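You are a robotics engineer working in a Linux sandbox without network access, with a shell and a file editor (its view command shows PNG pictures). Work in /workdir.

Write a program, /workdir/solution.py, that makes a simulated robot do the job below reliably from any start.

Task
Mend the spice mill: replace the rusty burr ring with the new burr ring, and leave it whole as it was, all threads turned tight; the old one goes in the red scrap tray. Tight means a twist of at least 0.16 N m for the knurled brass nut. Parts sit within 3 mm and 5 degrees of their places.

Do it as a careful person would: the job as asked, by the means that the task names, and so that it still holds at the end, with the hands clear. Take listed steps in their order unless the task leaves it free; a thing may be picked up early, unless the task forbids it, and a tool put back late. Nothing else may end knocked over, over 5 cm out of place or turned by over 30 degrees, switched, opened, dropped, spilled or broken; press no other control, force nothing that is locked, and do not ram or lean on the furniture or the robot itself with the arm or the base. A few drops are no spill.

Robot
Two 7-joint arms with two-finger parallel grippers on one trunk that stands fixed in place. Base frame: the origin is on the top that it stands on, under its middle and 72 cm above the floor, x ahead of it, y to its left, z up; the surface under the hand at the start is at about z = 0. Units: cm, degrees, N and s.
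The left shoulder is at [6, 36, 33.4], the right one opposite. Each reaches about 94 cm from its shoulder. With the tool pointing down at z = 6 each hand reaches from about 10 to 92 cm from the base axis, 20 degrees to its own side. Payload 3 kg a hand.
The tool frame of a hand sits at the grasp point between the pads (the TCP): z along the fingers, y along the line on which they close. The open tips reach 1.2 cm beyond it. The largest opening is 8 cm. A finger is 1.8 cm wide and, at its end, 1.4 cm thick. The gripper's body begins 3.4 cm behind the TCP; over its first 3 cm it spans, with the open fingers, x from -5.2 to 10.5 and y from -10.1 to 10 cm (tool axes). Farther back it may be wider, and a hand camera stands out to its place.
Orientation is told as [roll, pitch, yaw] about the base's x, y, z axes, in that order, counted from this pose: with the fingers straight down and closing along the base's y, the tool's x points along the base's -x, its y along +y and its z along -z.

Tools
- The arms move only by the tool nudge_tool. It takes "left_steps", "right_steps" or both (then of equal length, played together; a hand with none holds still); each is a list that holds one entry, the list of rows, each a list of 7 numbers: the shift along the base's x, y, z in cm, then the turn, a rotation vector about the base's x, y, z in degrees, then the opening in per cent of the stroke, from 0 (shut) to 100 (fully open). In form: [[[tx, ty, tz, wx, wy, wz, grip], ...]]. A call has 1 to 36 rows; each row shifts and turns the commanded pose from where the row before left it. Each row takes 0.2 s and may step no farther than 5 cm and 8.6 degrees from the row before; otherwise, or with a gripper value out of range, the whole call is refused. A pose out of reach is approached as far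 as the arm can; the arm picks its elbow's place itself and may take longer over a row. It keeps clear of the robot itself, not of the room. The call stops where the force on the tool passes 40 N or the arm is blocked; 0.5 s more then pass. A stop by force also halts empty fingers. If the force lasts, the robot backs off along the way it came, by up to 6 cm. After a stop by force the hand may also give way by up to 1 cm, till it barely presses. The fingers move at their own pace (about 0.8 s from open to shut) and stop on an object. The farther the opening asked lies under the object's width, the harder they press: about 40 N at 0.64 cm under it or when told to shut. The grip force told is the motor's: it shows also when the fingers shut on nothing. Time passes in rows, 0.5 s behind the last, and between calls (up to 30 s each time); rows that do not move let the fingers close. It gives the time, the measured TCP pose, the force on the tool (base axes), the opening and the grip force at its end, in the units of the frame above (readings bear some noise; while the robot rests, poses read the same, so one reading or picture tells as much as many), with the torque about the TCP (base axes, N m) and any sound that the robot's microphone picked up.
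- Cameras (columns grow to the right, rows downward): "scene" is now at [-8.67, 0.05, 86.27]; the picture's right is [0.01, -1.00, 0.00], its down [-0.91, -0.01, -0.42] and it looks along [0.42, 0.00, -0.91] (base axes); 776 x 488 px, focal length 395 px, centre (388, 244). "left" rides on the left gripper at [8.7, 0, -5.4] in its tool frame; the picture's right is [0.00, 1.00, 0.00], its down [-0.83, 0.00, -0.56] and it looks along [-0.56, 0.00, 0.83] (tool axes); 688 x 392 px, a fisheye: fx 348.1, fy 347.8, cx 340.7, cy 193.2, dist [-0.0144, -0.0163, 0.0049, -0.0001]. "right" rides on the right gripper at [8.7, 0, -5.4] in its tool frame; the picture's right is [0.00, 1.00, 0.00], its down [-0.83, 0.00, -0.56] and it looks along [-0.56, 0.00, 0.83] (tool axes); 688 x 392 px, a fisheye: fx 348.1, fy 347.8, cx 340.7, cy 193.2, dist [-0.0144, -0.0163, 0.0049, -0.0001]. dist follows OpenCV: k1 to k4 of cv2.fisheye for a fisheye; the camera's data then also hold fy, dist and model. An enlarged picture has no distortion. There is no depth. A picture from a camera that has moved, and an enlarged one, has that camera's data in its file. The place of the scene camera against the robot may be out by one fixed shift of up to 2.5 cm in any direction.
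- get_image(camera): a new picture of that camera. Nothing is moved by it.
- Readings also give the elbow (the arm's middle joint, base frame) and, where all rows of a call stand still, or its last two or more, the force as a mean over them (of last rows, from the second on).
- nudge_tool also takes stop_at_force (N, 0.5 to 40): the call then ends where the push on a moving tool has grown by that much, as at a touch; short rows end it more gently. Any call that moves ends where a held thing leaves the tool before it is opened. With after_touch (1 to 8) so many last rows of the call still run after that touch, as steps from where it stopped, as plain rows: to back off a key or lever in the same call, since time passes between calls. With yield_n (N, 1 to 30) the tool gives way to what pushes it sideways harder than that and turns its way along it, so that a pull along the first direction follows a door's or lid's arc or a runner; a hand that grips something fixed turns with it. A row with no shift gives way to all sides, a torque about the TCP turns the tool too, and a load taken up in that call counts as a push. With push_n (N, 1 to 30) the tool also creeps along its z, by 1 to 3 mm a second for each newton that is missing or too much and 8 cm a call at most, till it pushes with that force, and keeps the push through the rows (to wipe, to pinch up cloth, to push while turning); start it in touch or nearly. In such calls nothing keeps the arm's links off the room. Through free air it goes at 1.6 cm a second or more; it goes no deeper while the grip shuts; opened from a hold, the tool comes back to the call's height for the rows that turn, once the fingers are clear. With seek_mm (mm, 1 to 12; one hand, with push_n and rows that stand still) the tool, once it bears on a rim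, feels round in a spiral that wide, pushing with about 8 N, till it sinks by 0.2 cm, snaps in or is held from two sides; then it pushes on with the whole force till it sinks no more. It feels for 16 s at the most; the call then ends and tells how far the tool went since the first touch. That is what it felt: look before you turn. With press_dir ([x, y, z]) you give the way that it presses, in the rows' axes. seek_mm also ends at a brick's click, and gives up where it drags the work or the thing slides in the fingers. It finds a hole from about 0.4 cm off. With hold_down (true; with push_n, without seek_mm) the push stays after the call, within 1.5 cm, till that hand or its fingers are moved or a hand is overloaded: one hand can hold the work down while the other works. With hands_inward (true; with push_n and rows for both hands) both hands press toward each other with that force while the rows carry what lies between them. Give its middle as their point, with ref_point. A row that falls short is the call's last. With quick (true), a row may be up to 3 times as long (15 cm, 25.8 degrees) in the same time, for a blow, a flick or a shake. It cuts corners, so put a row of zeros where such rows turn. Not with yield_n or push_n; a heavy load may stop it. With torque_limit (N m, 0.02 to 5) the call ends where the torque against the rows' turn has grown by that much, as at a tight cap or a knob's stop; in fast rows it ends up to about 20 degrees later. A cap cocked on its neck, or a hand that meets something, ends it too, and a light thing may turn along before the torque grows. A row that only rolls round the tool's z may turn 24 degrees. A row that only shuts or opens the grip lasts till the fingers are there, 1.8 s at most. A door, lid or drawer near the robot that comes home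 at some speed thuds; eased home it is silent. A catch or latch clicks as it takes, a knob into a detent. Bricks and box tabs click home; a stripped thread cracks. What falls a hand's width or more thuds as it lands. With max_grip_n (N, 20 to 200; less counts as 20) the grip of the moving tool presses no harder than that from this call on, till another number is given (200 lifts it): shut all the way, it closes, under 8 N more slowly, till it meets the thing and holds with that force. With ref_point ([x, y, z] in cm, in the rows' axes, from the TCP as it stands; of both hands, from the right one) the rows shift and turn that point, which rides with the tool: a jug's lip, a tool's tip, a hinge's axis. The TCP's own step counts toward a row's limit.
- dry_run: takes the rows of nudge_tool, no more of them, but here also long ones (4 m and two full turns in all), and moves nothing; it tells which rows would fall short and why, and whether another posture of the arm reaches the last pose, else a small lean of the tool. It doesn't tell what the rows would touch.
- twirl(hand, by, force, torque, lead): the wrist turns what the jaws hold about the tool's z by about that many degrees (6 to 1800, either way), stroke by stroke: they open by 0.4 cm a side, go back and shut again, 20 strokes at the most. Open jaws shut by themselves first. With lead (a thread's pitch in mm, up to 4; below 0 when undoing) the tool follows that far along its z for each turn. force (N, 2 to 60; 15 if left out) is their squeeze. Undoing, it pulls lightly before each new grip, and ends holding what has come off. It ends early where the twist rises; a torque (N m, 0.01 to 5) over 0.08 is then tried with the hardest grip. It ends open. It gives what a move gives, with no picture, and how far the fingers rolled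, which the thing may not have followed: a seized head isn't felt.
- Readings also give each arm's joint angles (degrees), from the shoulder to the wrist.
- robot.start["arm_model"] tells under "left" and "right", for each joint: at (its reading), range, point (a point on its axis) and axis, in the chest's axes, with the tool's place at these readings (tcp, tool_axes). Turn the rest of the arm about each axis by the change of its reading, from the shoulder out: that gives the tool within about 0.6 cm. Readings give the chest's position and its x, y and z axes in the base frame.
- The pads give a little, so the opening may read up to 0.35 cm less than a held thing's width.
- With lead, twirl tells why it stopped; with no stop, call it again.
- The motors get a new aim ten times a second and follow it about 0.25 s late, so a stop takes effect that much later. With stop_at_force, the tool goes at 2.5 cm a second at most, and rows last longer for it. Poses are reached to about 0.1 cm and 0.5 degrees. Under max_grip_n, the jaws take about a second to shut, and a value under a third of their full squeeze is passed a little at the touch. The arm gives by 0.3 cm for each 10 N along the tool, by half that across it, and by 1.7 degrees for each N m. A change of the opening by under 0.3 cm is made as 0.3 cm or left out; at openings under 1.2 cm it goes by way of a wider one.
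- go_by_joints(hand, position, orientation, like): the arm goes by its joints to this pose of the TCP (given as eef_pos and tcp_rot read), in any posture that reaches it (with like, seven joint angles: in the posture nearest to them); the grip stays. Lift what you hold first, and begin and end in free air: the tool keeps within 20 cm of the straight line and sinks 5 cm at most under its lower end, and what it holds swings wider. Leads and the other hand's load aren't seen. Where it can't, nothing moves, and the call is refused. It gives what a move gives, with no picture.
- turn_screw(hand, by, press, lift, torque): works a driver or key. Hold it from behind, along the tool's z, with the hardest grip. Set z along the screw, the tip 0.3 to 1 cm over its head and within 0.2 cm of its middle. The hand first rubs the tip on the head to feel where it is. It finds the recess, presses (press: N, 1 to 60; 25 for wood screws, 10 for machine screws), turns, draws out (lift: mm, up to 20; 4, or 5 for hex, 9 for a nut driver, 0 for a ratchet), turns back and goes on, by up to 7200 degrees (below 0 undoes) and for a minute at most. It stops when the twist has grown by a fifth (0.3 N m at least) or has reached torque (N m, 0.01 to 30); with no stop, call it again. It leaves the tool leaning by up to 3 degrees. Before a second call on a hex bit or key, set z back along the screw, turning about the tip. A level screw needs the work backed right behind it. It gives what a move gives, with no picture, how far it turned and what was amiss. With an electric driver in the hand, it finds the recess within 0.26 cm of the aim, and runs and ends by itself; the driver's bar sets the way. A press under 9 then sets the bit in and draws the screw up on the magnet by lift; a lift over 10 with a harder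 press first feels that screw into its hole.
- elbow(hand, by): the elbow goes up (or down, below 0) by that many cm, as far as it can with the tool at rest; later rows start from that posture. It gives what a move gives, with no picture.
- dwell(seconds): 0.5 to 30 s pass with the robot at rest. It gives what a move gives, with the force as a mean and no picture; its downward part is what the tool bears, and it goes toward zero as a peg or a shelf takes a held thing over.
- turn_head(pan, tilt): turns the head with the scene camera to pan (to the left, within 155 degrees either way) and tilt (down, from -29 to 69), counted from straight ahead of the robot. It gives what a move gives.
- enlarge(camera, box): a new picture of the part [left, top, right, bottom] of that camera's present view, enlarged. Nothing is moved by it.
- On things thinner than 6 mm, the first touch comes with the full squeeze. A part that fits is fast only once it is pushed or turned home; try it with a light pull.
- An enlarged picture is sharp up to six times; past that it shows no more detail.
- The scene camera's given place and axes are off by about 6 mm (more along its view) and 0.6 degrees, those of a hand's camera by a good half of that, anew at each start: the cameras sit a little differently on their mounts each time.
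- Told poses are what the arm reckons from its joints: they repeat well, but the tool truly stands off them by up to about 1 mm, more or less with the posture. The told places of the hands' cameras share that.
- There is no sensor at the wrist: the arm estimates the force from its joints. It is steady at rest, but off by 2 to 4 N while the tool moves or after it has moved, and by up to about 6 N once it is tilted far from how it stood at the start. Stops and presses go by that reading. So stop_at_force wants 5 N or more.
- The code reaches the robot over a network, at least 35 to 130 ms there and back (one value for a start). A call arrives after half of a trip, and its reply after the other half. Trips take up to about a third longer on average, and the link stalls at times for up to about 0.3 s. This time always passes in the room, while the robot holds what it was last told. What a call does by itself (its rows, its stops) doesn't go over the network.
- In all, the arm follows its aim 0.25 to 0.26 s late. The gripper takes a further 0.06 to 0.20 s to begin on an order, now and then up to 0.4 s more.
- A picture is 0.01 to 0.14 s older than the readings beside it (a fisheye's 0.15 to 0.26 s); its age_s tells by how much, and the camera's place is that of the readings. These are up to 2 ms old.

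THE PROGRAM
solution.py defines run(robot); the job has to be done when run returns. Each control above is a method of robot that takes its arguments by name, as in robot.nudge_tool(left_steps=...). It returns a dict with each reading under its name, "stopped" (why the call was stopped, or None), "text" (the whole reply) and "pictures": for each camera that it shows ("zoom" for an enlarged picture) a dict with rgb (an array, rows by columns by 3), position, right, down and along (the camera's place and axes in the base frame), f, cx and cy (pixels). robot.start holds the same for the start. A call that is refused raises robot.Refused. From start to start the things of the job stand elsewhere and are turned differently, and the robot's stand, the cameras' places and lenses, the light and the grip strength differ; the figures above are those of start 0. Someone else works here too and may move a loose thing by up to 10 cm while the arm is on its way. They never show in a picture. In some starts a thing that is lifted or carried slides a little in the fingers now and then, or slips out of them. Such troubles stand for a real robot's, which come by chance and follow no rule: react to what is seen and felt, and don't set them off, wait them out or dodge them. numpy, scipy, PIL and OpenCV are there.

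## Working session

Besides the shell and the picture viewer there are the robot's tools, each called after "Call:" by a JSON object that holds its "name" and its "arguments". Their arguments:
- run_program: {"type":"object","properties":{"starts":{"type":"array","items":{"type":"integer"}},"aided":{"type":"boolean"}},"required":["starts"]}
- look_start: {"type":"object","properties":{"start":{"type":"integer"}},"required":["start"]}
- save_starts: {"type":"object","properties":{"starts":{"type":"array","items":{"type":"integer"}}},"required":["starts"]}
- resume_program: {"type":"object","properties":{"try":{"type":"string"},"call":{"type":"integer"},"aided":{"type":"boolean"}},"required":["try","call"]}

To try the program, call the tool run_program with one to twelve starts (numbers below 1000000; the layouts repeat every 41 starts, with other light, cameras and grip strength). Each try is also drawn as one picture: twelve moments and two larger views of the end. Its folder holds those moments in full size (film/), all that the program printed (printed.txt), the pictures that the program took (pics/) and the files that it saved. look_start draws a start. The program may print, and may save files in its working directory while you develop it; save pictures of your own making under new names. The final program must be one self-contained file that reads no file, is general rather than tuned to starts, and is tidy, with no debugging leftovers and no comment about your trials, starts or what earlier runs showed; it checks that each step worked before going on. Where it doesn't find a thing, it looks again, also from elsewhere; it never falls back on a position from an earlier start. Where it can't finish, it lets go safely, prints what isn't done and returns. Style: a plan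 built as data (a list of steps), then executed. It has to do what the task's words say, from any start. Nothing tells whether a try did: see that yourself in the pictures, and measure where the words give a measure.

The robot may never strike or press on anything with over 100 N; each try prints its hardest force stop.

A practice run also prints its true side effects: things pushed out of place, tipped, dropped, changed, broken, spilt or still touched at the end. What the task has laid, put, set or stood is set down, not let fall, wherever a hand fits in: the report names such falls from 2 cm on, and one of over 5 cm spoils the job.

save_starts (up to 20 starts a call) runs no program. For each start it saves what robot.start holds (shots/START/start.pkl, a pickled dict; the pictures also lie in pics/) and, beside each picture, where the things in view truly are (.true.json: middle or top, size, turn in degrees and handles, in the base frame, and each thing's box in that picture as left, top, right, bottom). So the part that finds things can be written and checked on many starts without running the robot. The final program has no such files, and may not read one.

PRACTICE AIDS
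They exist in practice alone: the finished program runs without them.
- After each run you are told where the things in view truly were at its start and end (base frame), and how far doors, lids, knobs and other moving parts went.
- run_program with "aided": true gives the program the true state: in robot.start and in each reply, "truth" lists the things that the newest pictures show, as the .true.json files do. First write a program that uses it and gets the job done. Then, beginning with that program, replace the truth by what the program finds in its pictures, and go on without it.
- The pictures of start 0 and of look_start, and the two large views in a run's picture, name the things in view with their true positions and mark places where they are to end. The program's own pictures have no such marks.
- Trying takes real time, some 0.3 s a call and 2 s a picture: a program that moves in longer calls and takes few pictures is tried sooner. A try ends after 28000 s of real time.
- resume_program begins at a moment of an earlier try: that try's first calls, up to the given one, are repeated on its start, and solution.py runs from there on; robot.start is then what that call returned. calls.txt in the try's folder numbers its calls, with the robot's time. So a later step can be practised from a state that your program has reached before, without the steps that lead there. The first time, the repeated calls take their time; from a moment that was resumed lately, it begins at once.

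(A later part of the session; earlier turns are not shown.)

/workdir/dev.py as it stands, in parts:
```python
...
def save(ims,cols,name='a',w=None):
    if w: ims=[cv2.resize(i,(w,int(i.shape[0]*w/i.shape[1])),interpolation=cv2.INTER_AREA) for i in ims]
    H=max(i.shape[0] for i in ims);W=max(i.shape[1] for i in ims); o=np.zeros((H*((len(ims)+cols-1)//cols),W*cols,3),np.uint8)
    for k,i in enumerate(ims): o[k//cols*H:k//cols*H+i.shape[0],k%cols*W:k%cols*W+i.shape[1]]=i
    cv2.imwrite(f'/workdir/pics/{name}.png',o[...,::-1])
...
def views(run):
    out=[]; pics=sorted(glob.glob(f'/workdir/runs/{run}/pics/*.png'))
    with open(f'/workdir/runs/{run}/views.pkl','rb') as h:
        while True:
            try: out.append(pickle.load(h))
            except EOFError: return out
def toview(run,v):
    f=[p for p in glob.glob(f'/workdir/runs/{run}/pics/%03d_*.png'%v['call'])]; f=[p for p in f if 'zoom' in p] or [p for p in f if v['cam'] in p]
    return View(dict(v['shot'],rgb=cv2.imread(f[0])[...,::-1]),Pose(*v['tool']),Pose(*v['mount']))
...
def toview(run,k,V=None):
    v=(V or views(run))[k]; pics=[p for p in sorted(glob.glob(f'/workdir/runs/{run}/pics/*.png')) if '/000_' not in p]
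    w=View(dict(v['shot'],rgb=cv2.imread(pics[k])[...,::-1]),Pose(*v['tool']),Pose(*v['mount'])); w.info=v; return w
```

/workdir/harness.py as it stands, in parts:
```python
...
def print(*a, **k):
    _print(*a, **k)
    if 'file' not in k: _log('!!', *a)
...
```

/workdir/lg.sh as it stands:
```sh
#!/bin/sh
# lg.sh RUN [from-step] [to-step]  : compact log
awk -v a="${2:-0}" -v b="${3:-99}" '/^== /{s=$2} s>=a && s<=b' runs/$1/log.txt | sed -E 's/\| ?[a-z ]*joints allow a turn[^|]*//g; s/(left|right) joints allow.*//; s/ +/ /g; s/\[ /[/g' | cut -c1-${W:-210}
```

```bash
cd /workdir; W=230 ./lg.sh 022_start150 6 6 | grep -v 'enlarge\|get_image' | head -70
```

```text
== 6 put the rusty ring in the scrap tray calls 107
 truth green spi [23.2, -21.8, 8.6] -132.0; new burr [37.0, -17.4, 1.1] 43.0; brass hop [46.0, 16.1, 2.7] -28.0; steel cra [30.4, 7.2, 1.9] 179.0; knurled b [21.8, -2.1, 1.0] 22.0; rusty bur [23.2, -21.8, 10.1] -132.0; scrap [28.9
> pick left rusty ring 
 #108 t417 nudge l [46.02, 16.07, 15.27] [0.2, 0.2, -90.2] F [0.5, -0.4, -0.8] gap 6.07 
 #109 t419 go_by l [37.19, 15.74, 18.54] [-24.9, 15.6, -90.9] F [-0.9, -2.2, -1.9] gap 6.07 q [58 0 -26 139 1 69 -56] d5 
 #110 t421 go_by l [28.87, 17.47, 28.44] [-50.2, 35.3, -101.8] F [-1.2, -7.2, -3.2] gap 6.07 q [60 -1 -22 131 1 108 -46] d9 
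 #111 t423 go_by l [23.2, -21.91, 21.53] [0.2, 45.0, -36.9] F [-1.0, -4.1, -2.4] gap 6.07 q [66 43 0 72 21 105 27] d0 
 locate (23.24 -21.87 0.00|-134.5^0.0) r3 -> (23.11 -21.85 -0.00|-134.5^0.0) q 0.46
 #114 t429 nudge l {'stop_at_force': 7.0} [23.31, -21.84, 12.2] [0.1, 45.0, -37.0] F [-1.6, -4.9, -3.4] gap 6.07 
 fit (23.24 -21.87 9.00|-134.5^0.0) -> (23.26 -21.85 9.01|-132.4^0.0)
 match 0.70
 #117 t431 nudge l {'stop_at_force': 7.0} [23.14, -21.91, 11.52] [-0.1, 45.4, -37.0] F [-0.9, -3.2, -1.8] gap 6.07 
 #118 t433 nudge l [23.19, -21.88, 11.57] [-0.2, 45.4, -37.1] F [-0.6, -2.9, 0.4] gap 4.12 
 #119 t435 nudge l [23.16, -21.87, 21.45] [-0.1, 45.4, -37.0] F [-0.2, -4.1, -4.0] gap 4.12 
> check_hold left
 fit (23.14 -21.88 18.93|-134.5^0.4) -> (23.20 -21.92 18.78|-132.6^0.4)
 fit (23.20 -21.92 18.78|-132.6^0.4) -> (23.21 -21.95 18.82|-132.8^1.6)
 match 0.66
 hold: tcp in part (0.01 -0.07 2.65|95.6^45.0) tilt 45.0
 #122 t438 go_by l [23.26, -21.92, 27.36] [-0.1, 45.4, -37.1] F [-1.3, -5.0, -3.0] gap 4.12 q [64 41 2 68 20 111 30] d0 
 #123 t440 go_by l [27.94, -40.52, 13.11] [-0.2, 44.8, 40.4] F [-1.0, -2.2, -2.8] gap 4.12 q [65 56 3 69 53 54 75] d1 
> check_hold left
 fit (27.99 -40.48 10.38|-55.1^0.3) -> (27.99 -40.47 10.49|-55.0^0.3)
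 fit (27.99 -40.47 10.49|-55.0^0.3) -> (28.01 -40.48 10.56|-55.3^1.6)
 match 0.64
 hold: tcp in part (0.02 -0.07 2.54|95.4^45.0) tilt 45.0
> check_tray left
> hunt tray (28.00 -40.50 0.00|20.0^0.0) 
 spot_tray -0.00 (-50.00 -125.00 0.00|-90.0^0.0)
 #128 t445 go_by l [32.37, -19.7, 49.68] [-16.9, 23.7, -24.3] F [0.0, -2.9, -2.5] gap 4.12 q [54 18 2 72 26 100 37] d1 
 #129 t447 go_by l [23.5, 19.47, 72.16] [-0.1, 22.3, -43.5] F [1.4, -3.0, -4.1] gap 4.12 q [44 -20 -1 75 0 147 0] d1 
 spot_tray 0.80 (28.00 -41.50 0.00|-65.0^0.0)
 spot_tray 0.64 (29.00 -42.50 0.00|-65.0^0.0)
 spot_tray 0.77 (27.50 -41.00 0.00|-60.0^0.0)
!! put the rusty ring in the scrap tray: the tray is not where it was
 #136 t456 cpu3.3 go_by l [32.06, -20.93, 49.62] [-17.2, 22.8, -22.8] F [-0.3, -1.7, -3.2] gap 4.12 q [53 18 4 72 26 98 40] d2 
 #137 t458 go_by l [28.0, -41.56, 12.9] [0.4, 44.9, 45.8] F [-1.0, -2.8, -2.7] gap 4.12 q [64 56 6 69 51 48 79] d2 
> check_hold left
 fit (28.04 -41.48 10.39|-50.0^0.3) -> (28.05 -41.47 10.39|-49.9^0.3)
 fit (28.05 -41.47 10.39|-49.9^0.3) -> (28.07 -41.48 10.45|-50.3^1.6)
 match 0.65
 hold: tcp in part (0.02 -0.08 2.54|95.3^45.0) tilt 45.0
> check_tray left
> hunt tray (28.00 -41.50 0.00|-65.0^0.0) 
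 spot_tray -0.00 (-50.00 -125.00 0.00|-90.0^0.0)
 #142 t463 go_by l [32.45, -20.76, 49.58] [-16.8, 22.4, -22.0] F [-0.8, -3.1, -2.7] gap 4.12 q [52 18 6 72 25 97 40] d3 
 #143 t465 go_by l [23.45, 19.47, 72.18] [0.1, 22.0, -43.4] F [0.3, -2.4, -3.1] gap 4.12 q [41 -20 2 75 0 147 -1] d2 
 spot_tray 0.82 (28.00 -41.50 0.00|-65.0^0.0)
 spot_tray 0.67 (29.00 -42.00 0.00|-60.0^0.0)
 spot_tray 0.77 (27.50 -41.00 0.00|-60.0^0.0)
!! put the rusty ring in the scrap tray: the tray is not where it was
 #150 t474 cpu3.1 go_by l [32.76, -20.55, 49.77] [-17.8, 22.6, -23.2] F [0.1, -2.5, -3.0] gap 4.12 q [52 18 5 72 26 98 39] d2 
 #151 t476 go_by l [27.96, -41.54, 12.95] [0.1, 45.0, 45.6] F [-1.0, -2.7, -3.3] gap 4.12 q [63 56 8 70 50 48 79] d3 
> check_hold left
 fit (28.01 -41.47 10.41|-49.9^0.1) -> (28.03 -41.46 10.40|-50.0^0.1)
 fit (28.03 -41.46 10.40|-50.0^0.1) -> (28.05 -41.47 10.47|-50.3^1.5)
 match 0.64
 hold: tcp in part (0.01 -0.10 2.55|95.5^45.0) tilt 45.0
> check_tray left
> hunt tray (28.00 -41.50 0.00|-65.0^0.0) 
 spot_tray 0.00 (-50.00 -125.00 0.00|-90.0^0.0)
 #156 t481 go_by l [32.41, -20.82, 49.46] [-16.7, 22.2, -22.1] F [-1.5, -3.4, -4.1] gap 4.12 q [51 18 7 72 24 97 40] d3 
 #157 t484 go_by l [23.43, 19.49, 72.17] [0.1, 22.0, -43.4] F [-0.4, -1.9, -1.4] gap 4.12 q [40 -20 2 75 0 147 -1] d3 
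 spot_tray 0.81 (28.00 -41.50 0.00|-65.0^0.0)
 spot_tray 0.69 (29.00 -42.00 0.00|-60.0^0.0)
 spot_tray 0.77 (27.50 -41.00 0.00|-60.0^0.0)
!! put the rusty ring in the scrap tray: the tray is not where it was
 #164 t492 cpu3.1 go_by l [32.98, -20.53, 49.75] [-18.1, 22.4, -22.9] F [-2.1, -2.6, -2.4] gap 4.12 q [51 18 5 72 26 97 39] d1 
 #165 t494 go_by l [27.95, -41.54, 12.96] [0.2, 45.0, 45.8] F [-2.5, -1.8, -2.1] gap 4.12 q [63 56 8 70 50 47 79] d3 
> check_hold left
```

```bash
cd /workdir; W=230 ./lg.sh 022_start125 4 4 | grep -v 'enlarge\|get_image' | head -70; echo ......;  W=230 ./lg.sh 022_start125 9 9 | grep -v 'enlarge\|get_image' | head -60
```

```text
== 4 take off the crank calls 62
 truth green spi [18.3, -14.6, 8.6] -42.0; new burr [32.2, -26.1, 1.1] 154.0; brass hop [18.3, -14.6, 11.7] -42.0; steel cra [21.2, -17.2, 16.4] -42.0^5; knurled b [34.0, -11.0, 1.0] 52.0; rusty bur [18.3, -14.6, 10.1] -42.0; scra
> pick left crank 
 #63 t288 nudge l [34.05, -11.0, 11.3] [-0.2, -0.1, 30.0] F [-1.5, 1.5, -0.8] gap 4.56 
 #64 t290 go_by l [33.99, -10.99, 25.31] [-0.5, -0.1, 29.9] F [-0.5, 1.8, -1.4] gap 4.56 q [96 6 -37 125 5 50 86] d6 
 #65 t292 go_by l [18.37, -14.59, 26.19] [0.1, 0.0, -66.0] F [0.2, 2.3, 1.6] gap 4.56 q [97 0 -21 129 0 50 10] d23 
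 locate (18.36 -14.64 0.00|-42.0^0.0) r3 -> (18.32 -14.64 0.01|-42.0^0.0) q 0.63
 #68 t298 nudge l {'stop_at_force': 7.0} [18.36, -14.68, 17.07] [0.1, 0.0, -65.9] F [-0.8, 1.7, 0.4] gap 4.56 
 fit (18.36 -14.64 14.80|-42.0^0.0) -> (18.41 -14.80 14.77|-39.3^0.0)
 match 0.69
 #71 t301 nudge l {'stop_at_force': 7.0} [18.38, -14.62, 16.15] [0.1, 0.0, -65.8] F [0.5, 0.3, 0.2] gap 4.56 
 #72 t302 nudge l [18.37, -14.61, 16.15] [0.0, 0.1, -65.8] F [-0.7, 0.6, 0.1] gap 2.38 
 #73 t304 nudge l [18.39, -14.55, 26.18] [0.0, 0.1, -65.9] F [-1.0, 1.4, -1.0] gap 2.38 
> check_hold left
 fit (18.36 -14.61 24.82|-41.9^0.1) -> (18.50 -14.91 24.76|-38.3^0.1)
 fit (18.50 -14.91 24.76|-38.3^0.1) -> (18.41 -14.69 24.88|-42.2^5.2)
 match 0.78
 hold: tcp in part (-0.20 0.08 1.32|-23.9^5.1) tilt -5.0
> park left
 #76 t309 go_by l [18.81, 1.13, 17.34] [-0.7, -5.3, -24.2] F [-1.5, 1.4, 0.8] gap 0.0 q [92 -16 -24 163 -20 28 61] d1 heard: thud | stopped (left hand): the held thing left the tool; the commanded pose is now the measured one
!! take off the crank: the crank has slipped out of the fingers
> recover crank
> hunt crank (19.01 1.04 16.02|-0.4^0.3) 
 locate (19.01 1.04 0.00|-0.4^0.0) r15 -> (17.89 0.65 -0.37|177.3^0.0) q 0.65
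......
== 9 put the crank back calls 179
 truth green spi [18.3, -14.5, 8.6] -41.0; new burr [18.3, -14.5, 10.1] 141.0; brass hop [18.3, -14.6, 11.7] -49.0; steel cra [13.3, 0.9, 1.9] 2.0; knurled b [34.0, -11.0, 1.0] 52.0; rusty bur [43.0, -39.5, 1.5] 37.0; scrap [42.9,
> bring left crank 
> pick left crank 
 #180 t458 nudge l [18.31, -14.67, 24.29] [0.0, -0.1, -71.9] F [-0.8, 0.8, 0.5] gap 4.43 
 #181 t462 go_by l [17.86, 0.69, 17.44] [0.2, 0.2, 153.2] F [-0.8, 0.0, 0.0] gap 4.43 q [72 -13 0 161 0 32 -135] d0 
 #182 t464 go_by l [17.9, 0.62, 11.36] [0.0, -0.1, 153.2] F [0.0, 0.1, -0.3] gap 4.43 q [71 -2 0 161 0 20 -135] d0 
 locate (17.89 0.65 0.00|177.3^0.0) r3 -> (15.98 1.65 -0.16|-167.0^0.0) q 0.63
 #185 t467 go_by l [15.96, 1.65, 11.4] [0.0, 0.1, 169.1] F [0.0, 1.7, -0.5] gap 4.43 q [72 -4 2 164 0 20 -117] d2 
 locate (15.98 1.65 0.00|-167.0^0.0) r3 -> (16.18 1.16 -0.11|-175.4^0.0) q 0.68
 #188 t469 go_by l [16.15, 1.12, 11.4] [0.0, 0.1, 160.4] F [-2.6, 1.5, 0.9] gap 4.43 q [72 -3 2 163 0 20 -126] d6 
 locate (16.18 1.16 0.00|-175.4^0.0) r3 -> (16.21 1.40 -0.11|-171.9^0.0) q 0.68
 #191 t476 nudge l {'stop_at_force': 7.0} [16.19, 1.35, 2.26] [0.2, -0.3, 164.1] F [-1.0, 1.3, -0.6] gap 4.43 
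 fit (16.21 1.40 0.00|-171.9^0.0) -> (16.18 1.29 0.06|-172.8^0.0)
 match 0.30
 #194 t478 nudge l {'stop_at_force': 7.0} [16.18, 1.3, 1.35] [-0.3, -0.2, 163.6] F [-0.9, 0.6, 0.1] gap 4.43 
 #195 t479 nudge l [16.18, 1.29, 1.37] [-0.3, -0.1, 163.5] F [-0.6, 0.5, 0.0] gap 2.13 
!! put the crank back: the jaws have not closed on the crank
 #196 t481 nudge l [16.18, 1.29, 1.37] [-0.3, -0.1, 163.5] F [-0.8, 0.8, -0.5] gap 4.02 
 #197 t483 nudge l [16.13, 1.38, 11.38] [-0.2, -0.1, 163.5] F [-0.6, 2.6, -0.8] gap 4.02 
> bring left crank 
> pick left crank 
 #198 t484 nudge l [16.2, 1.31, 11.38] [-0.3, -0.1, 163.5] F [-0.3, 2.0, -1.3] gap 4.43 
 #199 t485 go_by l [16.23, 1.43, 11.37] [-0.2, -0.1, 164.0] F [-0.7, 2.0, -0.6] gap 4.43 q [69 -3 5 163 1 20 -123] d0 
 locate (16.21 1.40 0.00|-171.9^0.0) r3 -> (16.18 1.76 -0.07|-175.4^0.0) q 0.66
 #202 t491 nudge l {'stop_at_force': 7.0} [16.26, 1.75, 2.27] [0.2, 0.1, 160.6] F [0.8, 2.0, 0.1] gap 4.43 
 fit (16.18 1.76 0.00|-175.4^0.0) -> (16.19 1.78 0.06|-174.2^0.0)
 match 0.31
 #205 t493 nudge l {'stop_at_force': 7.0} [16.19, 1.79, 1.4] [0.1, 0.0, 161.9] F [-1.1, 1.4, 0.5] gap 4.43 
 #206 t495 nudge l [16.19, 1.79, 1.42] [0.1, 0.0, 162.0] F [-1.3, 1.0, 1.2] gap 2.13 
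!! put the crank back: the jaws have not closed on the crank
 #207 t496 nudge l [16.19, 1.79, 1.41] [0.1, 0.0, 161.9] F [-1.2, 1.4, 0.7] gap 4.02 
 #208 t498 nudge l [16.16, 1.79, 11.36] [0.2, 0.1, 161.9] F [0.2, 1.2, -0.1] gap 4.02 
> bring left crank 
> pick left crank 
 #209 t500 nudge l [16.17, 1.79, 11.34] [0.1, 0.0, 161.9] F [0.3, 1.3, -0.1] gap 4.43 
 #210 t501 go_by l [16.18, 1.78, 11.35] [0.1, 0.0, 160.6] F [-0.1, 2.0, -0.4] gap 4.43 q [75 -4 -2 164 0 20 -126] d2 
 locate (16.18 1.76 0.00|-175.4^0.0) r3 -> (16.21 1.94 -0.08|-179.9^0.0) q 0.65
 #213 t507 nudge l {'stop_at_force': 7.0} [16.16, 1.9, 2.25] [-0.1, 0.3, 155.9] F [0.5, 0.5, 0.0] gap 4.43 
 fit (16.21 1.94 0.00|-179.9^0.0) -> (16.23 2.02 0.03|-178.2^0.0)
 match 0.32
 #216 t510 nudge l {'stop_at_force': 7.0} [16.24, 2.06, 1.47] [0.0, -0.2, 158.0] F [0.7, 0.8, -0.6] gap 4.43 
 #217 t510 nudge l [16.24, 2.04, 1.47] [0.0, -0.2, 158.0] F [1.0, 0.3, -0.7] gap 2.11 
!! put the crank back: the jaws have not closed on the crank
 #218 t512 nudge l [16.24, 2.05, 1.47] [0.0, -0.2, 158.0] F [0.9, 0.6, -0.7] gap 4.0 
 #219 t514 nudge l [16.29, 2.13, 11.33] [0.0, -0.2, 158.0] F [0.9, 1.4, 0.0] gap 4.0 
> bring left crank 
> pick left crank 
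 #220 t514 nudge l [16.27, 2.12, 11.33] [0.0, -0.2, 158.0] F [1.1, 1.2, 0.2] gap 4.4 
 #221 t516 go_by l [16.22, 1.97, 11.34] [0.0, -0.2, 156.1] F [0.8, 1.6, -0.1] gap 4.4 q [71 -4 2 164 1 20 -131] d1 
 locate (16.21 1.94 0.00|-179.9^0.0) r3 -> (16.39 2.30 -0.07|177.3^0.0) q 0.66
 #224 t522 nudge l {'stop_at_force': 7.0} [16.4, 2.27, 2.23] [-0.2, 0.1, 153.2] F [-0.6, 1.5, -0.3] gap 4.4 
 fit (16.39 2.30 0.00|177.3^0.0) -> (16.40 2.30 0.05|178.2^0.0)
 match 0.31
 #227 t524 nudge l {'stop_at_force': 7.0} [16.37, 2.33, 1.5] [0.3, 0.1, 154.2] F [-0.5, 1.7, -0.3] gap 4.4 
 #228 t526 nudge l [16.37, 2.34, 1.51] [0.3, 0.1, 154.2] F [-0.4, 1.3, 0.1] gap 2.19 
!! put the crank back: the jaws have not closed on the crank
 #229 t527 nudge l [16.37, 2.35, 1.38] [0.3, 0.1, 154.2] F [-0.9, 1.7, -0.3] gap 4.08 
 #230 t529 nudge l [16.4, 2.37, 11.43] [0.4, 0.1, 154.2] F [-1.9, -0.6, -1.8] gap 4.08 
> bring left crank 
```

```bash
cd /workdir; cat > t27.py <<'E'
from dev import *
ims=[]
for run,calls in (('022_start150',[(125,128)]),('022_start125',[(77,80),(183,194)])):
    V=views(run)
    for k,v in enumerate(V):
        if any(a<=v['call']<=b for a,b in calls):
            w=toview(run,k,V); print(run,k,v['call'],v['cam'],v['truth'].get('steel crank',{}).get('centre')); ims.append(w.rgb)
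save(ims,3,w=520)
print(V[-1]['truth'].keys())
E
python t27.py
```

```text
022_start150 30 125 left [30.4, 7.2, 1.9]
022_start150 31 127 left [30.4, 7.2, 1.9]
022_start125 20 78 left [13.3, 0.9, 1.9]
022_start125 46 184 left [13.3, 0.9, 1.9]
022_start125 47 187 left [13.3, 0.9, 1.9]
022_start125 48 190 left [13.3, 0.9, 1.9]
022_start125 49 193 left [13.3, 0.9, 1.9]
dict_keys(['green spice mill', 'new burr ring', 'brass hopper', 'steel crank', 'knurled brass nut', 'rusty burr ring', 'scrap', 'leaflet', 'red scrap tray'])
```

View /workdir/pics/a.png

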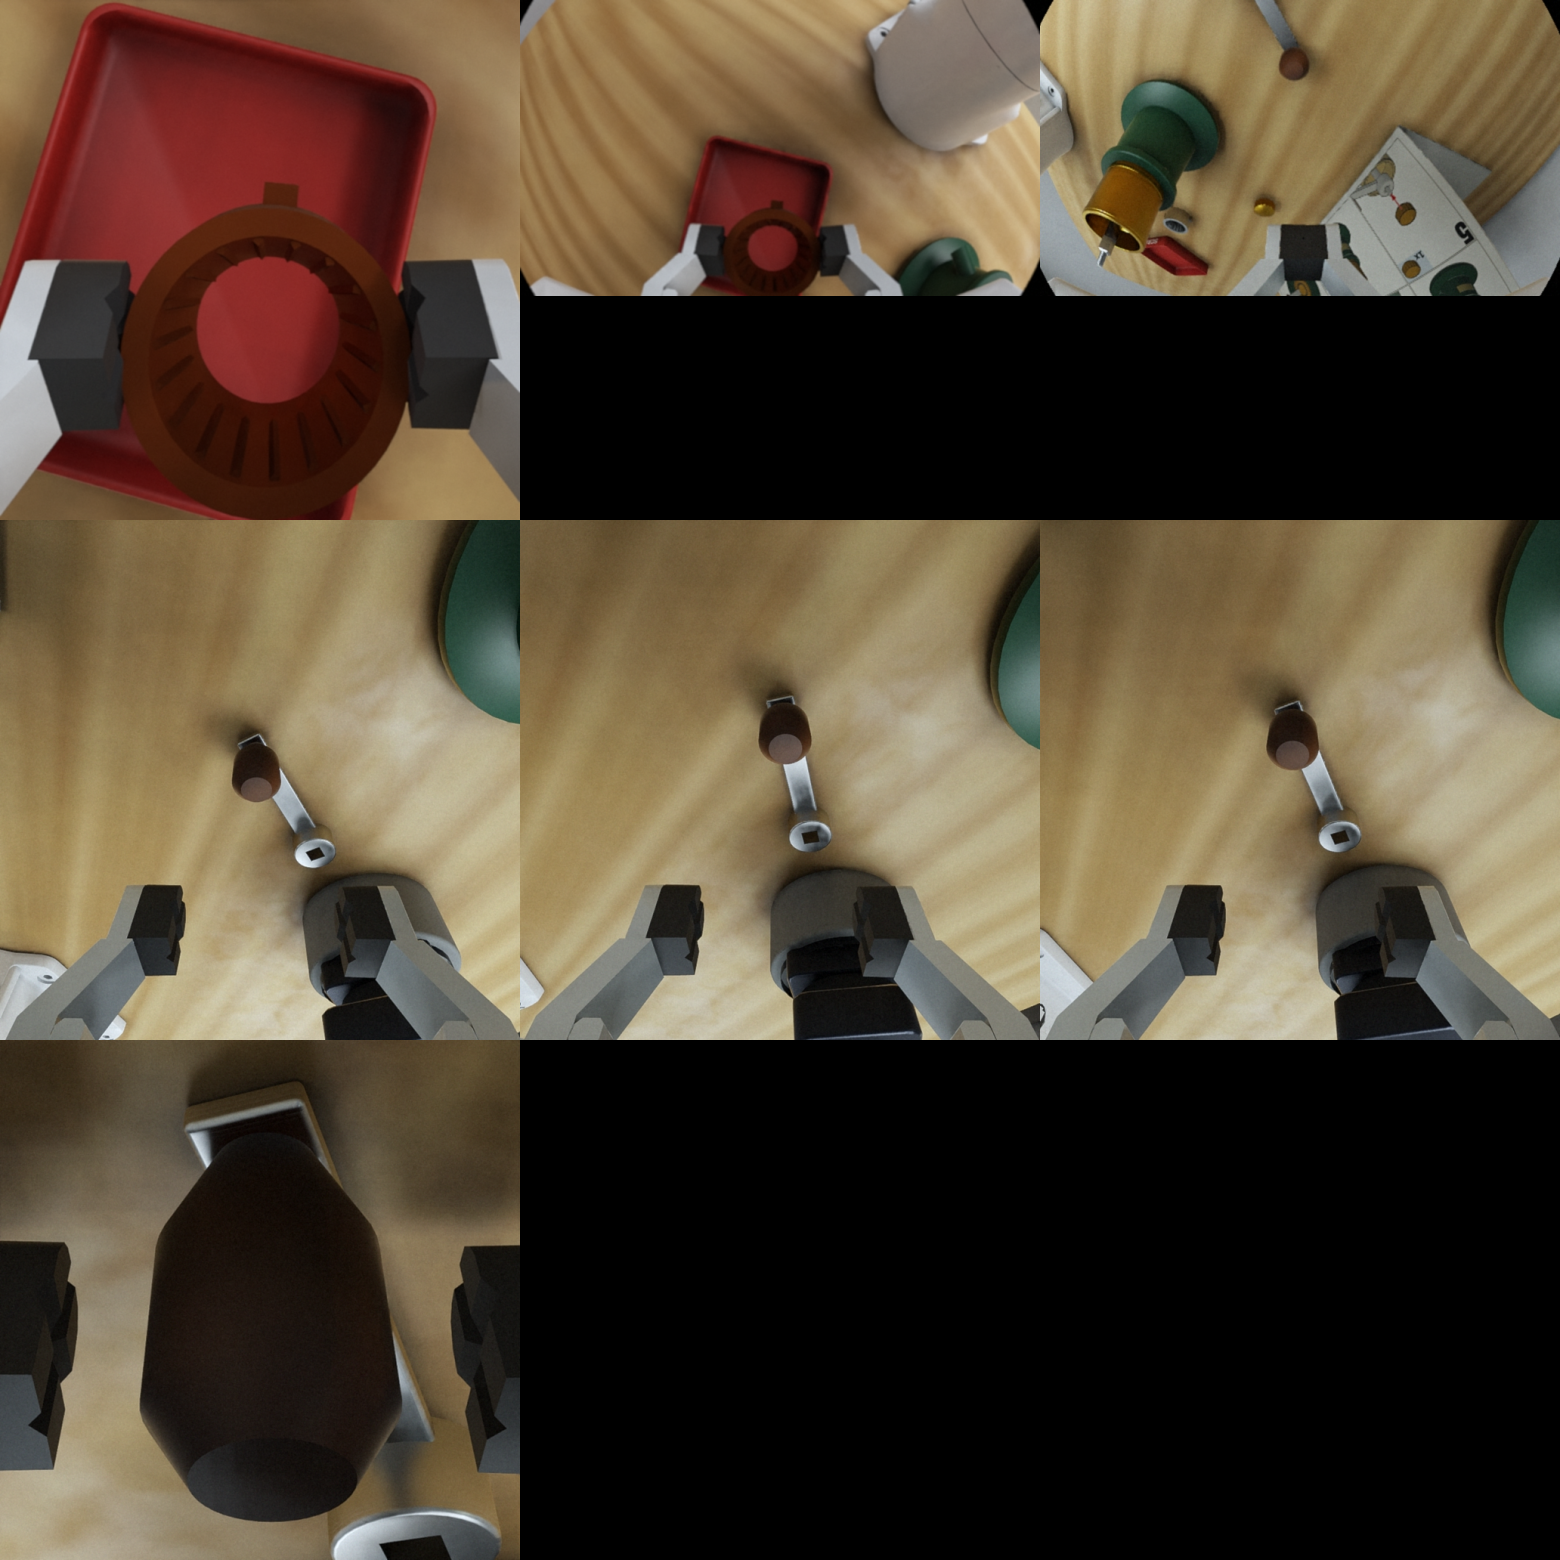

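```bash
cd /workdir; nproc; free -g | head -2; W=200 ./lg.sh 022_start153 0 11 | grep -v 'enlarge\|get_image\|fit (\|go_by' | cut -c1-200 | head -220
```

```text
2
               total        used        free      shared  buff/cache   available
Mem:               3           0           3           0           0           3
== 0 raise the hands calls 0
 truth green spi [21.8, -23.8, 8.6] 2.0; new burr [40.8, -12.9, 1.1] 98.0; brass hop [21.8, -23.8, 11.7] 2.0; steel cra [25.5, -23.7, 16.7] 2.0; knurled b [21.8, -23.8, 17.1] 2.0; rusty bur [21.8, -23
 #1 t1 nudge l [60.78, -0.74, 38.08] [0.0, 0.0, 0.0] F [0.0, -0.2, 0.1] gap 8.01 
 mount_from_fingers [8.35 0.09 -5.32]
 #6 t7 nudge r [34.62, -40.97, 37.24] [0.1, -0.1, 0.0] F [0.3, 0.6, 0.0] gap 8.01 
 mount_from_fingers [8.37 -0.09 -5.18]
== 1 find the mill, the new ring and the tray calls 10
 truth green spi [21.8, -23.8, 8.6] 2.0; new burr [40.8, -12.9, 1.1] 98.0; brass hop [21.8, -23.8, 11.7] 2.0; steel cra [25.5, -23.7, 16.7] 2.0; knurled b [21.8, -23.8, 17.1] 2.0; rusty bur [21.8, -23
 spot_tray 0.80 (60.50 -42.50 0.00|-80.0^0.0)
 spot_tray 0.88 (61.00 -43.50 0.00|-75.0^0.0)
 spot_tray 0.94 (60.50 -41.00 0.00|-80.0^0.0)
 locate (21.50 -25.50 0.00|-0.0^0.0) r3.5 -> (21.53 -24.13 0.09|2.7^0.0) q 0.67
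 locate (40.50 -13.50 0.00|-0.0^0.0) r3.5 -> (40.61 -13.34 0.12|-81.8^0.0) q 0.65
== 2 measure the mill calls 20
 truth green spi [21.8, -23.8, 8.6] 2.0; new burr [40.8, -12.9, 1.1] 98.0; brass hop [21.8, -23.8, 11.7] 2.0; steel cra [25.5, -23.7, 16.7] 2.0; knurled b [21.8, -23.8, 17.1] 2.0; rusty bur [21.8, -23
> gauge left
 locate (21.53 -24.13 0.00|2.7^0.0) r3 -> (21.70 -23.85 -0.03|1.0^0.0) q 0.68
 locate (21.70 -23.85 0.00|1.0^0.0) r1.2 -> (21.71 -23.91 -0.08|1.0^0.0) q 0.68
 locate (21.70 -23.85 0.00|1.0^0.0) r1.2 -> (21.67 -23.87 -0.06|1.0^0.0) q 0.63
 locate (21.70 -23.85 0.00|1.0^0.0) r1.2 -> (21.67 -23.80 -0.05|1.0^0.0) q 0.66
 locate (21.70 -23.85 0.00|1.0^0.0) r1.2 -> (21.66 -23.75 -0.07|1.0^0.0) q 0.58
 match 0.78
 match 0.77
 match 0.77
 match 0.69
== 3 unscrew the nut calls 36
 truth green spi [21.8, -23.8, 8.6] 2.0; new burr [40.8, -12.9, 1.1] 98.0; brass hop [21.8, -23.8, 11.7] 2.0; steel cra [25.5, -23.7, 16.7] 2.0; knurled b [21.8, -23.8, 17.1] 2.0; rusty bur [21.8, -23
> pick left nut 
 #37 t45 cpu2.2 nudge l [21.56, -24.15, 24.98] [-0.1, -0.1, 162.6] F [0.2, 0.2, 0.4] gap 4.51 
 locate (21.78 -23.80 0.00|1.1^0.0) r3 -> (21.82 -23.81 -0.01|1.1^0.0) q 0.74
 #41 t52 nudge l {'stop_at_force': 7.0} [21.77, -23.84, 18.45] [0.1, 0.1, -178.8] F [1.4, -0.3, 1.8] gap 4.51 
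 match 0.89
 #44 t55 nudge l {'stop_at_force': 7.0} [21.77, -23.78, 17.54] [0.1, 0.1, -178.8] F [-0.5, -0.2, 0.0] gap 4.51 
 #45 t56 nudge l [21.77, -23.81, 17.56] [0.2, 0.1, -178.8] F [-0.4, -1.2, 0.4] gap 2.73 
keys ['stopped', 'text', 'time', 'chest position', 'chest axes', 'head pan, tilt', 'fingers rolled', 'strokes', 'truth', 'pictures']
 #46 t119 twirl l {'by': -1080} [21.73, -23.83, 17.63] [-0.2, -0.3, -138.6] F [0.0, 1.3, 0.8] gap 4.27 fingers rolled: -520.0 | strokes: 6
 #47 t187 twirl l {'by': -1080} [21.78, -23.8, 17.92] [-0.4, 0.5, 21.6] F [-0.6, -0.6, 0.5] gap 4.06 fingers rolled: -880.0 | strokes: 6
 #48 t251 twirl l {'by': -1080} [21.73, -23.82, 18.1] [-0.4, -0.1, 21.8] F [0.4, 0.0, 0.1] gap 4.06 fingers rolled: -720.0 | strokes: 5
 #49 t293 twirl l {'by': -1080} [21.73, -23.77, 18.67] [-0.5, -0.2, 21.7] F [1.4, 0.2, -0.3] gap 2.55 fingers rolled: -420.0 | strokes: 5 | stopped: it has come off its thread and is still held
 #50 t294 nudge l [21.73, -23.77, 18.64] [-0.5, -0.2, 21.7] F [1.3, 0.0, -0.3] gap 2.55 
 #51 t295 nudge l [21.74, -23.72, 22.53] [-0.5, -0.2, 21.7] F [0.4, 0.5, -1.0] gap 2.55 left hand out of reach, approached as far as the arm can: row 3 (row 3: the arm would meet the other arm; short 
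> check_hold left
 match 0.88
 hold: tcp in part (0.13 -0.02 1.41|180.0^0.0) tilt 0.0
> park left
 #54 t297 nudge l [21.74, -23.72, 22.5] [-0.5, -0.2, 21.7] F [0.3, 0.4, -1.0] gap 2.55 left hand out of reach, approached as far as the arm can: row 1 (row 1: the arm would meet the other arm; short b
> check_hold left
 match 0.81
 hold: tcp in part (0.16 -0.02 1.43|180.0^0.0) tilt 0.0
> set_down left (19.00 -5.00 0.00|120.0^0.0)
 #59 t308 nudge l {'stop_at_force': 7.0} [18.95, -4.9, 2.39] [0.1, -0.2, -60.1] F [0.2, -0.2, -0.7] gap 2.55 
 #60 t310 nudge l {'stop_at_force': 7.0} [18.99, -4.81, 1.34] [0.0, 0.0, -59.7] F [0.0, 2.2, 0.4] gap 2.55 stopped in row 7 (left hand): the force on the tool changed by as much as was asked; the comm
 #61 t311 nudge l [18.99, -4.81, 1.33] [0.0, 0.0, -59.7] F [0.1, 1.6, -0.5] gap 4.55 
 #62 t313 nudge l [18.98, -4.84, 11.39] [-0.1, -0.1, -59.7] F [-0.5, 0.1, -0.5] gap 4.55 
 locate (19.00 -5.00 0.00|120.0^0.0) r3 -> (19.04 -4.81 -0.06|120.0^0.0) q 0.75
== 4 take off the crank calls 64
 truth green spi [21.8, -23.8, 8.6] 2.0; new burr [40.8, -12.9, 1.1] 98.0; brass hop [21.8, -23.8, 11.7] 2.0; steel cra [25.6, -23.7, 16.4] 2.0^5; knurled b [19.0, -4.8, 1.0] -128.0; rusty bur [21.8, 
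> pick left crank 
 #65 t315 nudge l [18.97, -4.85, 11.37] [0.0, 0.0, -59.7] F [-0.4, 0.2, -0.6] gap 4.55 
 locate (21.78 -23.80 0.00|1.1^0.0) r3 -> (21.73 -23.80 0.05|1.1^0.0) q 0.69
 #71 t326 nudge l {'stop_at_force': 7.0} [21.79, -23.8, 17.08] [-0.1, 0.0, -22.9] F [0.1, 0.0, -0.4] gap 4.55 
 match 0.67
 #74 t329 nudge l {'stop_at_force': 7.0} [21.8, -23.8, 16.16] [0.0, 0.0, -22.9] F [0.1, 0.4, 1.3] gap 4.55 
 #75 t330 nudge l [21.78, -23.8, 16.17] [0.0, 0.0, -22.8] F [-0.4, -0.6, 1.3] gap 2.38 
 #76 t332 nudge l [21.82, -23.76, 26.19] [0.0, 0.1, -22.9] F [0.3, 0.7, -0.7] gap 2.38 
> check_hold left
 match 0.84
 hold: tcp in part (-0.11 0.03 1.35|-22.5^4.3) tilt -4.3
> park left
> check_hold left
 match 0.77
 hold: tcp in part (-0.12 0.03 1.35|-22.2^4.3) tilt -4.3
> set_down left (31.00 -8.00 0.00|30.0^0.0)
 #82 t341 nudge l {'stop_at_force': 7.0} [30.85, -8.05, 2.22] [0.2, -4.3, 7.5] F [0.5, 1.1, -0.1] gap 2.38 
 #83 t343 nudge l {'stop_at_force': 7.0} [30.88, -8.05, 1.32] [0.6, -4.5, 7.9] F [0.2, 1.1, 0.9] gap 2.38 stopped in row 7 (left hand): the force on the tool changed by as much as was asked; the comma
 #84 t344 nudge l [30.88, -8.05, 1.33] [0.5, -4.5, 7.9] F [-0.2, 1.5, 1.1] gap 4.38 
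 #85 t346 nudge l [30.91, -8.03, 11.31] [0.6, -4.5, 8.0] F [-0.5, 1.4, -0.7] gap 4.38 
 locate (31.00 -8.00 0.00|30.0^0.0) r3 -> (31.10 -7.98 -0.32|29.8^0.0) q 0.65
== 5 take off the hopper calls 87
 truth green spi [21.8, -23.8, 8.6] 2.0; new burr [40.8, -12.9, 1.1] 98.0; brass hop [21.8, -23.8, 11.7] 2.0; steel cra [34.2, -6.1, 1.9] 30.0; knurled b [19.0, -4.8, 1.0] -128.0; rusty bur [21.8, -23
> pick left hopper 
 #88 t349 nudge l [30.91, -8.04, 11.3] [0.6, -4.5, 7.9] F [-0.8, 1.1, -0.4] gap 7.66 
 locate (21.78 -23.80 0.00|1.1^0.0) r3 -> (21.79 -23.80 0.00|1.1^0.0) q 0.78
 #93 t359 nudge l {'stop_at_force': 7.0} [21.79, -23.81, 15.14] [-0.1, -0.1, -119.0] F [0.0, 0.3, -0.2] gap 7.66 
 match 0.87
 #96 t362 nudge l {'stop_at_force': 7.0} [21.73, -23.8, 14.3] [0.4, -0.1, -118.5] F [1.0, -0.1, 0.8] gap 7.66 
 #97 t363 nudge l [21.75, -23.81, 14.3] [0.4, -0.1, -118.5] F [0.8, 0.1, 1.1] gap 5.77 
 #98 t365 nudge l [21.8, -23.77, 24.36] [0.4, 0.0, -118.5] F [0.3, 0.5, -1.4] gap 5.77 
> check_hold left
 match 0.83
 hold: tcp in part (0.02 0.06 5.34|-120.0^0.0) tilt -0.0
> park left
> check_hold left
 match 0.81
 hold: tcp in part (0.02 0.06 5.34|-120.0^0.0) tilt -0.0
> set_down left (37.00 -26.00 0.00|-30.0^0.0)
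 #105 t375 nudge l {'stop_at_force': 7.0} [37.04, -26.0, 6.35] [-0.1, 0.0, -150.0] F [-0.8, -0.5, -0.6] gap 5.77 
 #106 t378 nudge l {'stop_at_force': 7.0} [37.07, -25.92, 5.32] [0.4, 0.1, -150.0] F [0.0, 1.6, 0.7] gap 5.77 stopped in row 7 (left hand): the force on the tool changed by as much as was asked; the c
 #107 t378 nudge l [37.08, -25.92, 5.31] [0.4, 0.1, -150.0] F [0.3, 1.0, 0.3] gap 7.66 
 #108 t380 nudge l [37.04, -25.85, 15.34] [0.3, 0.1, -150.0] F [-0.1, -0.8, -0.8] gap 7.66 
 locate (37.00 -26.00 0.00|-30.0^0.0) r3 -> (37.10 -25.92 0.01|-30.0^0.0) q 0.89
== 6 put the rusty ring in the scrap tray calls 110
 truth green spi [21.8, -23.8, 8.6] 2.0; new burr [40.8, -12.9, 1.1] 98.0; brass hop [37.1, -25.9, 2.7] -30.0; steel cra [34.2, -6.1, 1.9] 30.0; knurled b [19.0, -4.8, 1.0] -128.0; rusty bur [21.8, -2
> pick left rusty ring 
 #111 t383 nudge l [37.04, -25.86, 15.42] [0.4, 0.1, -150.0] F [0.6, 0.6, 0.4] gap 6.05 
 locate (21.78 -23.80 0.00|1.1^0.0) r3 -> (21.77 -23.87 -0.04|1.1^0.0) q 0.53
 #117 t395 nudge l {'stop_at_force': 7.0} [21.73, -23.77, 12.13] [0.1, 44.9, 53.3] F [0.9, 0.7, 0.9] gap 6.05 
 match 0.81
 #120 t397 nudge l {'stop_at_force': 7.0} [21.83, -23.84, 11.53] [0.1, 44.9, 53.9] F [1.0, 1.5, -0.3] gap 6.05 
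 #121 t399 nudge l [21.81, -23.85, 11.54] [0.0, 44.9, 53.8] F [1.3, 1.5, 0.4] gap 4.09 
 #122 t401 nudge l [21.8, -23.79, 21.56] [0.1, 44.9, 53.8] F [1.3, 1.3, -1.9] gap 4.09 
> check_hold left
 match 0.71
 hold: tcp in part (0.02 0.01 2.58|51.8^45.0) tilt 45.0
> bring right rusty ring 
> park left right 
> check_hold left
 match 0.72
 hold: tcp in part (0.00 0.01 2.49|52.8^45.0) tilt 45.0
> set_down left (19.00 4.00 0.00|-90.0^0.0)
 #129 t416 nudge l {'stop_at_force': 7.0} [19.01, 4.0, 3.46] [0.1, 44.9, -37.0] F [0.8, 0.5, -1.4] gap 4.09 
 #130 t418 nudge l {'stop_at_force': 7.0} [19.03, 3.95, 2.52] [0.0, 44.9, -37.1] F [0.7, 0.6, -0.4] gap 4.09 stopped in row 7 (left hand): the force on the tool changed by as much as was asked; the co
 #131 t419 nudge l [19.03, 3.95, 2.52] [0.0, 44.9, -37.1] F [0.4, 0.7, -0.6] gap 6.02 
 #132 t421 nudge l [18.99, 4.01, 12.59] [-0.1, 45.1, -37.6] F [1.2, -0.6, -0.3] gap 6.02 
 locate (19.00 4.00 0.00|-90.0^0.0) r3 -> (18.96 3.98 -0.00|-89.0^0.0) q 0.75
> pick right rusty ring 
 #135 t424 nudge r [29.67, -40.12, 72.23] [0.0, 21.9, -9.8] F [0.4, -0.3, -0.9] gap 5.98 
 locate (18.96 3.98 0.00|-89.0^0.0) r3 -> (19.17 4.11 0.11|-88.3^0.0) q 0.66
 #142 t438 nudge r {'stop_at_force': 7.0} [19.13, 4.17, 3.03] [0.1, 22.1, 69.4] F [-1.1, 1.2, 1.0] gap 5.98 
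 match 0.69
 #145 t441 nudge r {'stop_at_force': 7.0} [19.16, 4.13, 2.41] [0.1, 22.2, 69.9] F [-0.8, 0.2, 0.6] gap 5.98 
 #146 t442 nudge r [19.16, 4.14, 2.43] [0.0, 22.1, 69.9] F [-1.2, 0.6, 0.6] gap 4.13 
 #147 t444 nudge r [19.07, 4.06, 12.47] [0.0, 22.1, 69.9] F [0.4, 0.3, -2.9] gap 4.13 
> check_hold right
 match 0.69
 hold: tcp in part (0.01 0.05 2.35|156.6^22.0) tilt 22.0
> check_hold right
 match 0.68
 hold: tcp in part (0.01 0.04 2.35|156.5^22.0) tilt 22.0
> check_tray right
> hunt tray (60.50 -41.00 0.00|-80.0^0.0) 
 spot_tray 0.69 (61.50 -42.50 0.00|-80.0^0.0)
> set_down right (61.50 -42.50 0.40|-95.0^0.0)
 #156 t459 nudge r {'stop_at_force': 7.0} [61.43, -42.53, 3.66] [0.1, 22.2, 61.6] F [0.8, -1.3, -0.4] gap 4.13 
 #157 t461 nudge r {'stop_at_force': 7.0} [61.62, -42.53, 2.83] [-0.3, 21.9, 61.5] F [-0.9, -1.1, 2.4] gap 4.13 stopped in row 7 (right hand): the force on the tool changed by as much as was asked; th
 #158 t462 nudge r [61.62, -42.53, 2.82] [-0.3, 21.9, 61.5] F [-0.8, -1.4, 2.2] gap 6.02 
 #159 t464 nudge r [61.52, -42.49, 12.81] [-0.2, 21.8, 61.5] F [-0.2, -1.0, -1.9] gap 6.02 
 locate (61.50 -42.50 0.40|-95.0^0.0) r3 -> (61.65 -42.53 0.51|-96.2^0.0) q 0.71
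== 7 put the new ring in the mill calls 161
 truth green spi [21.8, -23.8, 8.6] 2.0; new burr [40.8, -12.9, 1.1] 98.0; brass hop [37.1, -25.9, 2.7] -30.0; steel cra [34.2, -6.1, 1.9] 30.0; knurled b [19.0, -4.8, 1.0] -128.0; rusty bur [61.5, -4
> bring left new ring 
> pick left new ring 
 #162 t467 nudge l [25.99, 22.62, 72.2] [-0.1, 22.2, -33.9] F [0.8, 0.4, 0.8] gap 6.02 
 locate (40.61 -13.34 0.00|-81.8^0.0) r3 -> (40.84 -12.92 0.10|-82.3^0.0) q 0.79
 #170 t482 nudge l {'stop_at_force': 7.0} [40.8, -12.96, 3.23] [0.2, 45.1, 150.0] F [-0.2, 0.1, 2.1] gap 6.02 
 match 0.77
 #173 t485 nudge l {'stop_at_force': 7.0} [40.81, -12.91, 2.44] [-0.6, 45.1, 150.0] F [-1.1, 0.8, 1.6] gap 6.02 
 #174 t486 nudge l [40.81, -12.92, 2.46] [-0.6, 44.7, 150.3] F [-1.8, 1.8, 0.4] gap 4.13 
 #175 t488 nudge l [40.82, -12.93, 12.52] [-0.6, 44.6, 150.4] F [-1.7, 0.3, -0.4] gap 4.13 
> check_hold left
 match 0.73
 hold: tcp in part (-0.01 0.01 2.42|-127.3^45.0) tilt 45.0
> check_hold left
 match 0.78
 hold: tcp in part (0.01 -0.02 2.45|-126.9^45.0) tilt 45.0
 locate (21.78 -23.80 0.00|1.1^0.0) r3 -> (21.77 -23.87 -0.07|1.1^0.0) q 0.56
> insert left (21.78 -23.80 9.00|-178.9^0.0)
 #186 t504 nudge l {'stop_at_force': 7.0} [21.77, -23.77, 13.59] [-0.1, 45.0, 54.1] F [1.6, -0.2, -1.7] gap 4.13 
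> check_hold left
 match 0.74
 hold: tcp in part (0.00 -0.02 2.49|-127.2^45.0) tilt 45.0
 #189 t507 nudge l {'stop_at_force': 7.0} [21.78, -23.83, 12.84] [-0.1, 45.0, 53.6] F [1.4, 2.1, -1.3] gap 4.13 
 #190 t509 nudge l {'stop_at_force': 7.0} [21.82, -23.77, 11.51] [0.0, 45.1, 53.9] F [1.0, 0.2, 0.8] gap 4.13 stopped in row 9 (left hand): the force on the tool changed by as much as was asked; the c
 #191 t510 nudge l [21.82, -23.77, 11.5] [0.0, 45.1, 53.9] F [1.2, 0.1, 0.6] gap 6.02 
 #192 t512 nudge l [21.77, -23.72, 21.47] [0.0, 45.1, 53.9] F [0.4, 0.5, 0.3] gap 6.02 
> check_seat left new ring
 locate (21.78 -23.80 9.00|-178.9^0.0) r0.5 -> (21.80 -23.85 8.95|-178.9^0.0) q 0.86
== 8 put the hopper back calls 194
 truth green spi [21.8, -23.8, 8.6] 2.0; new burr [21.8, -23.8, 10.1] 2.0; brass hop [37.1, -25.9, 2.7] -30.0; steel cra [34.2, -6.1, 1.9] 30.0; knurled b [19.0, -4.8, 1.0] -128.0; rusty bur [61.5, -4
> bring left hopper 
> pick left hopper 
 #195 t515 nudge l [21.77, -23.73, 21.44] [0.0, 45.1, 53.9] F [0.3, 0.2, 0.2] gap 7.63 
 locate (37.10 -25.92 0.00|-30.0^0.0) r3 -> (37.08 -25.89 0.01|-30.0^0.0) q 0.87
 #201 t526 nudge l {'stop_at_force': 7.0} [37.11, -25.91, 6.15] [0.2, 0.2, -150.0] F [-0.1, 0.6, 0.7] gap 7.63 
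 match 0.87
 #204 t529 nudge l {'stop_at_force': 7.0} [37.01, -25.95, 5.34] [0.2, 0.2, -150.0] F [0.0, -0.1, 1.2] gap 7.63 
 #205 t531 nudge l [37.02, -25.99, 5.34] [-0.2, 0.0, -150.1] F [0.7, -0.6, 0.4] gap 5.77 
 #206 t533 nudge l [37.05, -25.96, 15.23] [-0.2, 0.0, -150.1] F [-0.1, 0.2, -0.3] gap 5.77 
> check_hold left
 match 0.83
 hold: tcp in part (-0.01 -0.01 5.38|-120.0^0.0) tilt 0.0
> check_hold left
 match 0.84
 hold: tcp in part (-0.00 0.01 5.39|-120.0^0.0) tilt 0.0
 locate (21.78 -23.80 0.00|1.1^0.0) r3 -> (21.77 -23.77 -0.00|1.1^0.0) q 0.68
> insert left (21.78 -23.80 9.00|1.1^0.0)
 #215 t543 nudge l {'stop_at_force': 7.0} [21.73, -23.81, 16.52] [0.0, -0.1, -119.2] F [1.0, -1.2, -0.2] gap 5.77 
> check_hold left
 match 0.84
 hold: tcp in part (-0.00 0.01 5.39|-120.0^0.0) tilt 0.0
 #218 t545 nudge l {'stop_at_force': 7.0} [21.82, -23.76, 15.68] [0.0, 0.4, -118.7] F [0.2, -0.1, -0.9] gap 5.77 
 #219 t548 nudge l {'stop_at_force': 7.0} [21.8, -23.84, 14.31] [-0.1, 0.0, -118.7] F [0.5, 0.1, 2.1] gap 5.77 stopped in row 9 (left hand): the force on the tool changed by as much as was asked; the 
 #220 t548 nudge l [21.8, -23.84, 14.3] [-0.1, 0.0, -118.7] F [0.5, 0.1, 1.6] gap 7.66 
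 #221 t550 nudge l [21.79, -23.76, 24.33] [-0.1, 0.0, -118.7] F [0.7, 0.8, 0.0] gap 7.66 
> check_seat left hopper
 locate (21.78 -23.80 9.00|1.1^0.0) r0.5 -> (21.84 -23.79 8.97|1.1^0.0) q 0.90
== 9 put the crank back calls 223
 truth green spi [21.8, -23.8, 8.6] 2.0; new burr [21.8, -23.8, 10.1] 2.0; brass hop [21.8, -23.8, 11.7] 2.0; steel cra [34.2, -6.1, 1.9] 30.0; knurled b [19.0, -4.8, 1.0] -128.0; rusty bur [61.5, -42
> bring left crank 
> pick left crank 
 #224 t553 nudge l [21.79, -23.76, 24.33] [-0.1, 0.0, -118.7] F [0.8, 0.7, 0.0] gap 4.44 
 locate (31.10 -7.98 0.00|29.8^0.0) r3 -> (31.07 -7.99 -0.31|29.9^0.0) q 0.67
 #229 t563 nudge l {'stop_at_force': 7.0} [31.11, -7.99, 2.25] [-0.2, 0.3, 6.1] F [0.0, -0.3, 0.6] gap 4.44 
 match 0.85
 #232 t566 nudge l {'stop_at_force': 7.0} [31.01, -8.0, 1.36] [-0.1, -0.4, 6.1] F [0.0, -0.4, 0.5] gap 4.44 
 #233 t568 nudge l [31.02, -7.99, 1.35] [-0.1, -0.4, 6.2] F [-0.2, -0.3, 0.8] gap 2.38 
 #234 t569 nudge l [30.98, -7.96, 11.36] [-0.1, -0.4, 6.2] F [0.1, 0.4, -1.2] gap 2.38 
> check_hold left
 match 0.75
 hold: tcp in part (-0.03 -0.00 1.45|-23.0^0.0) tilt -0.0
```

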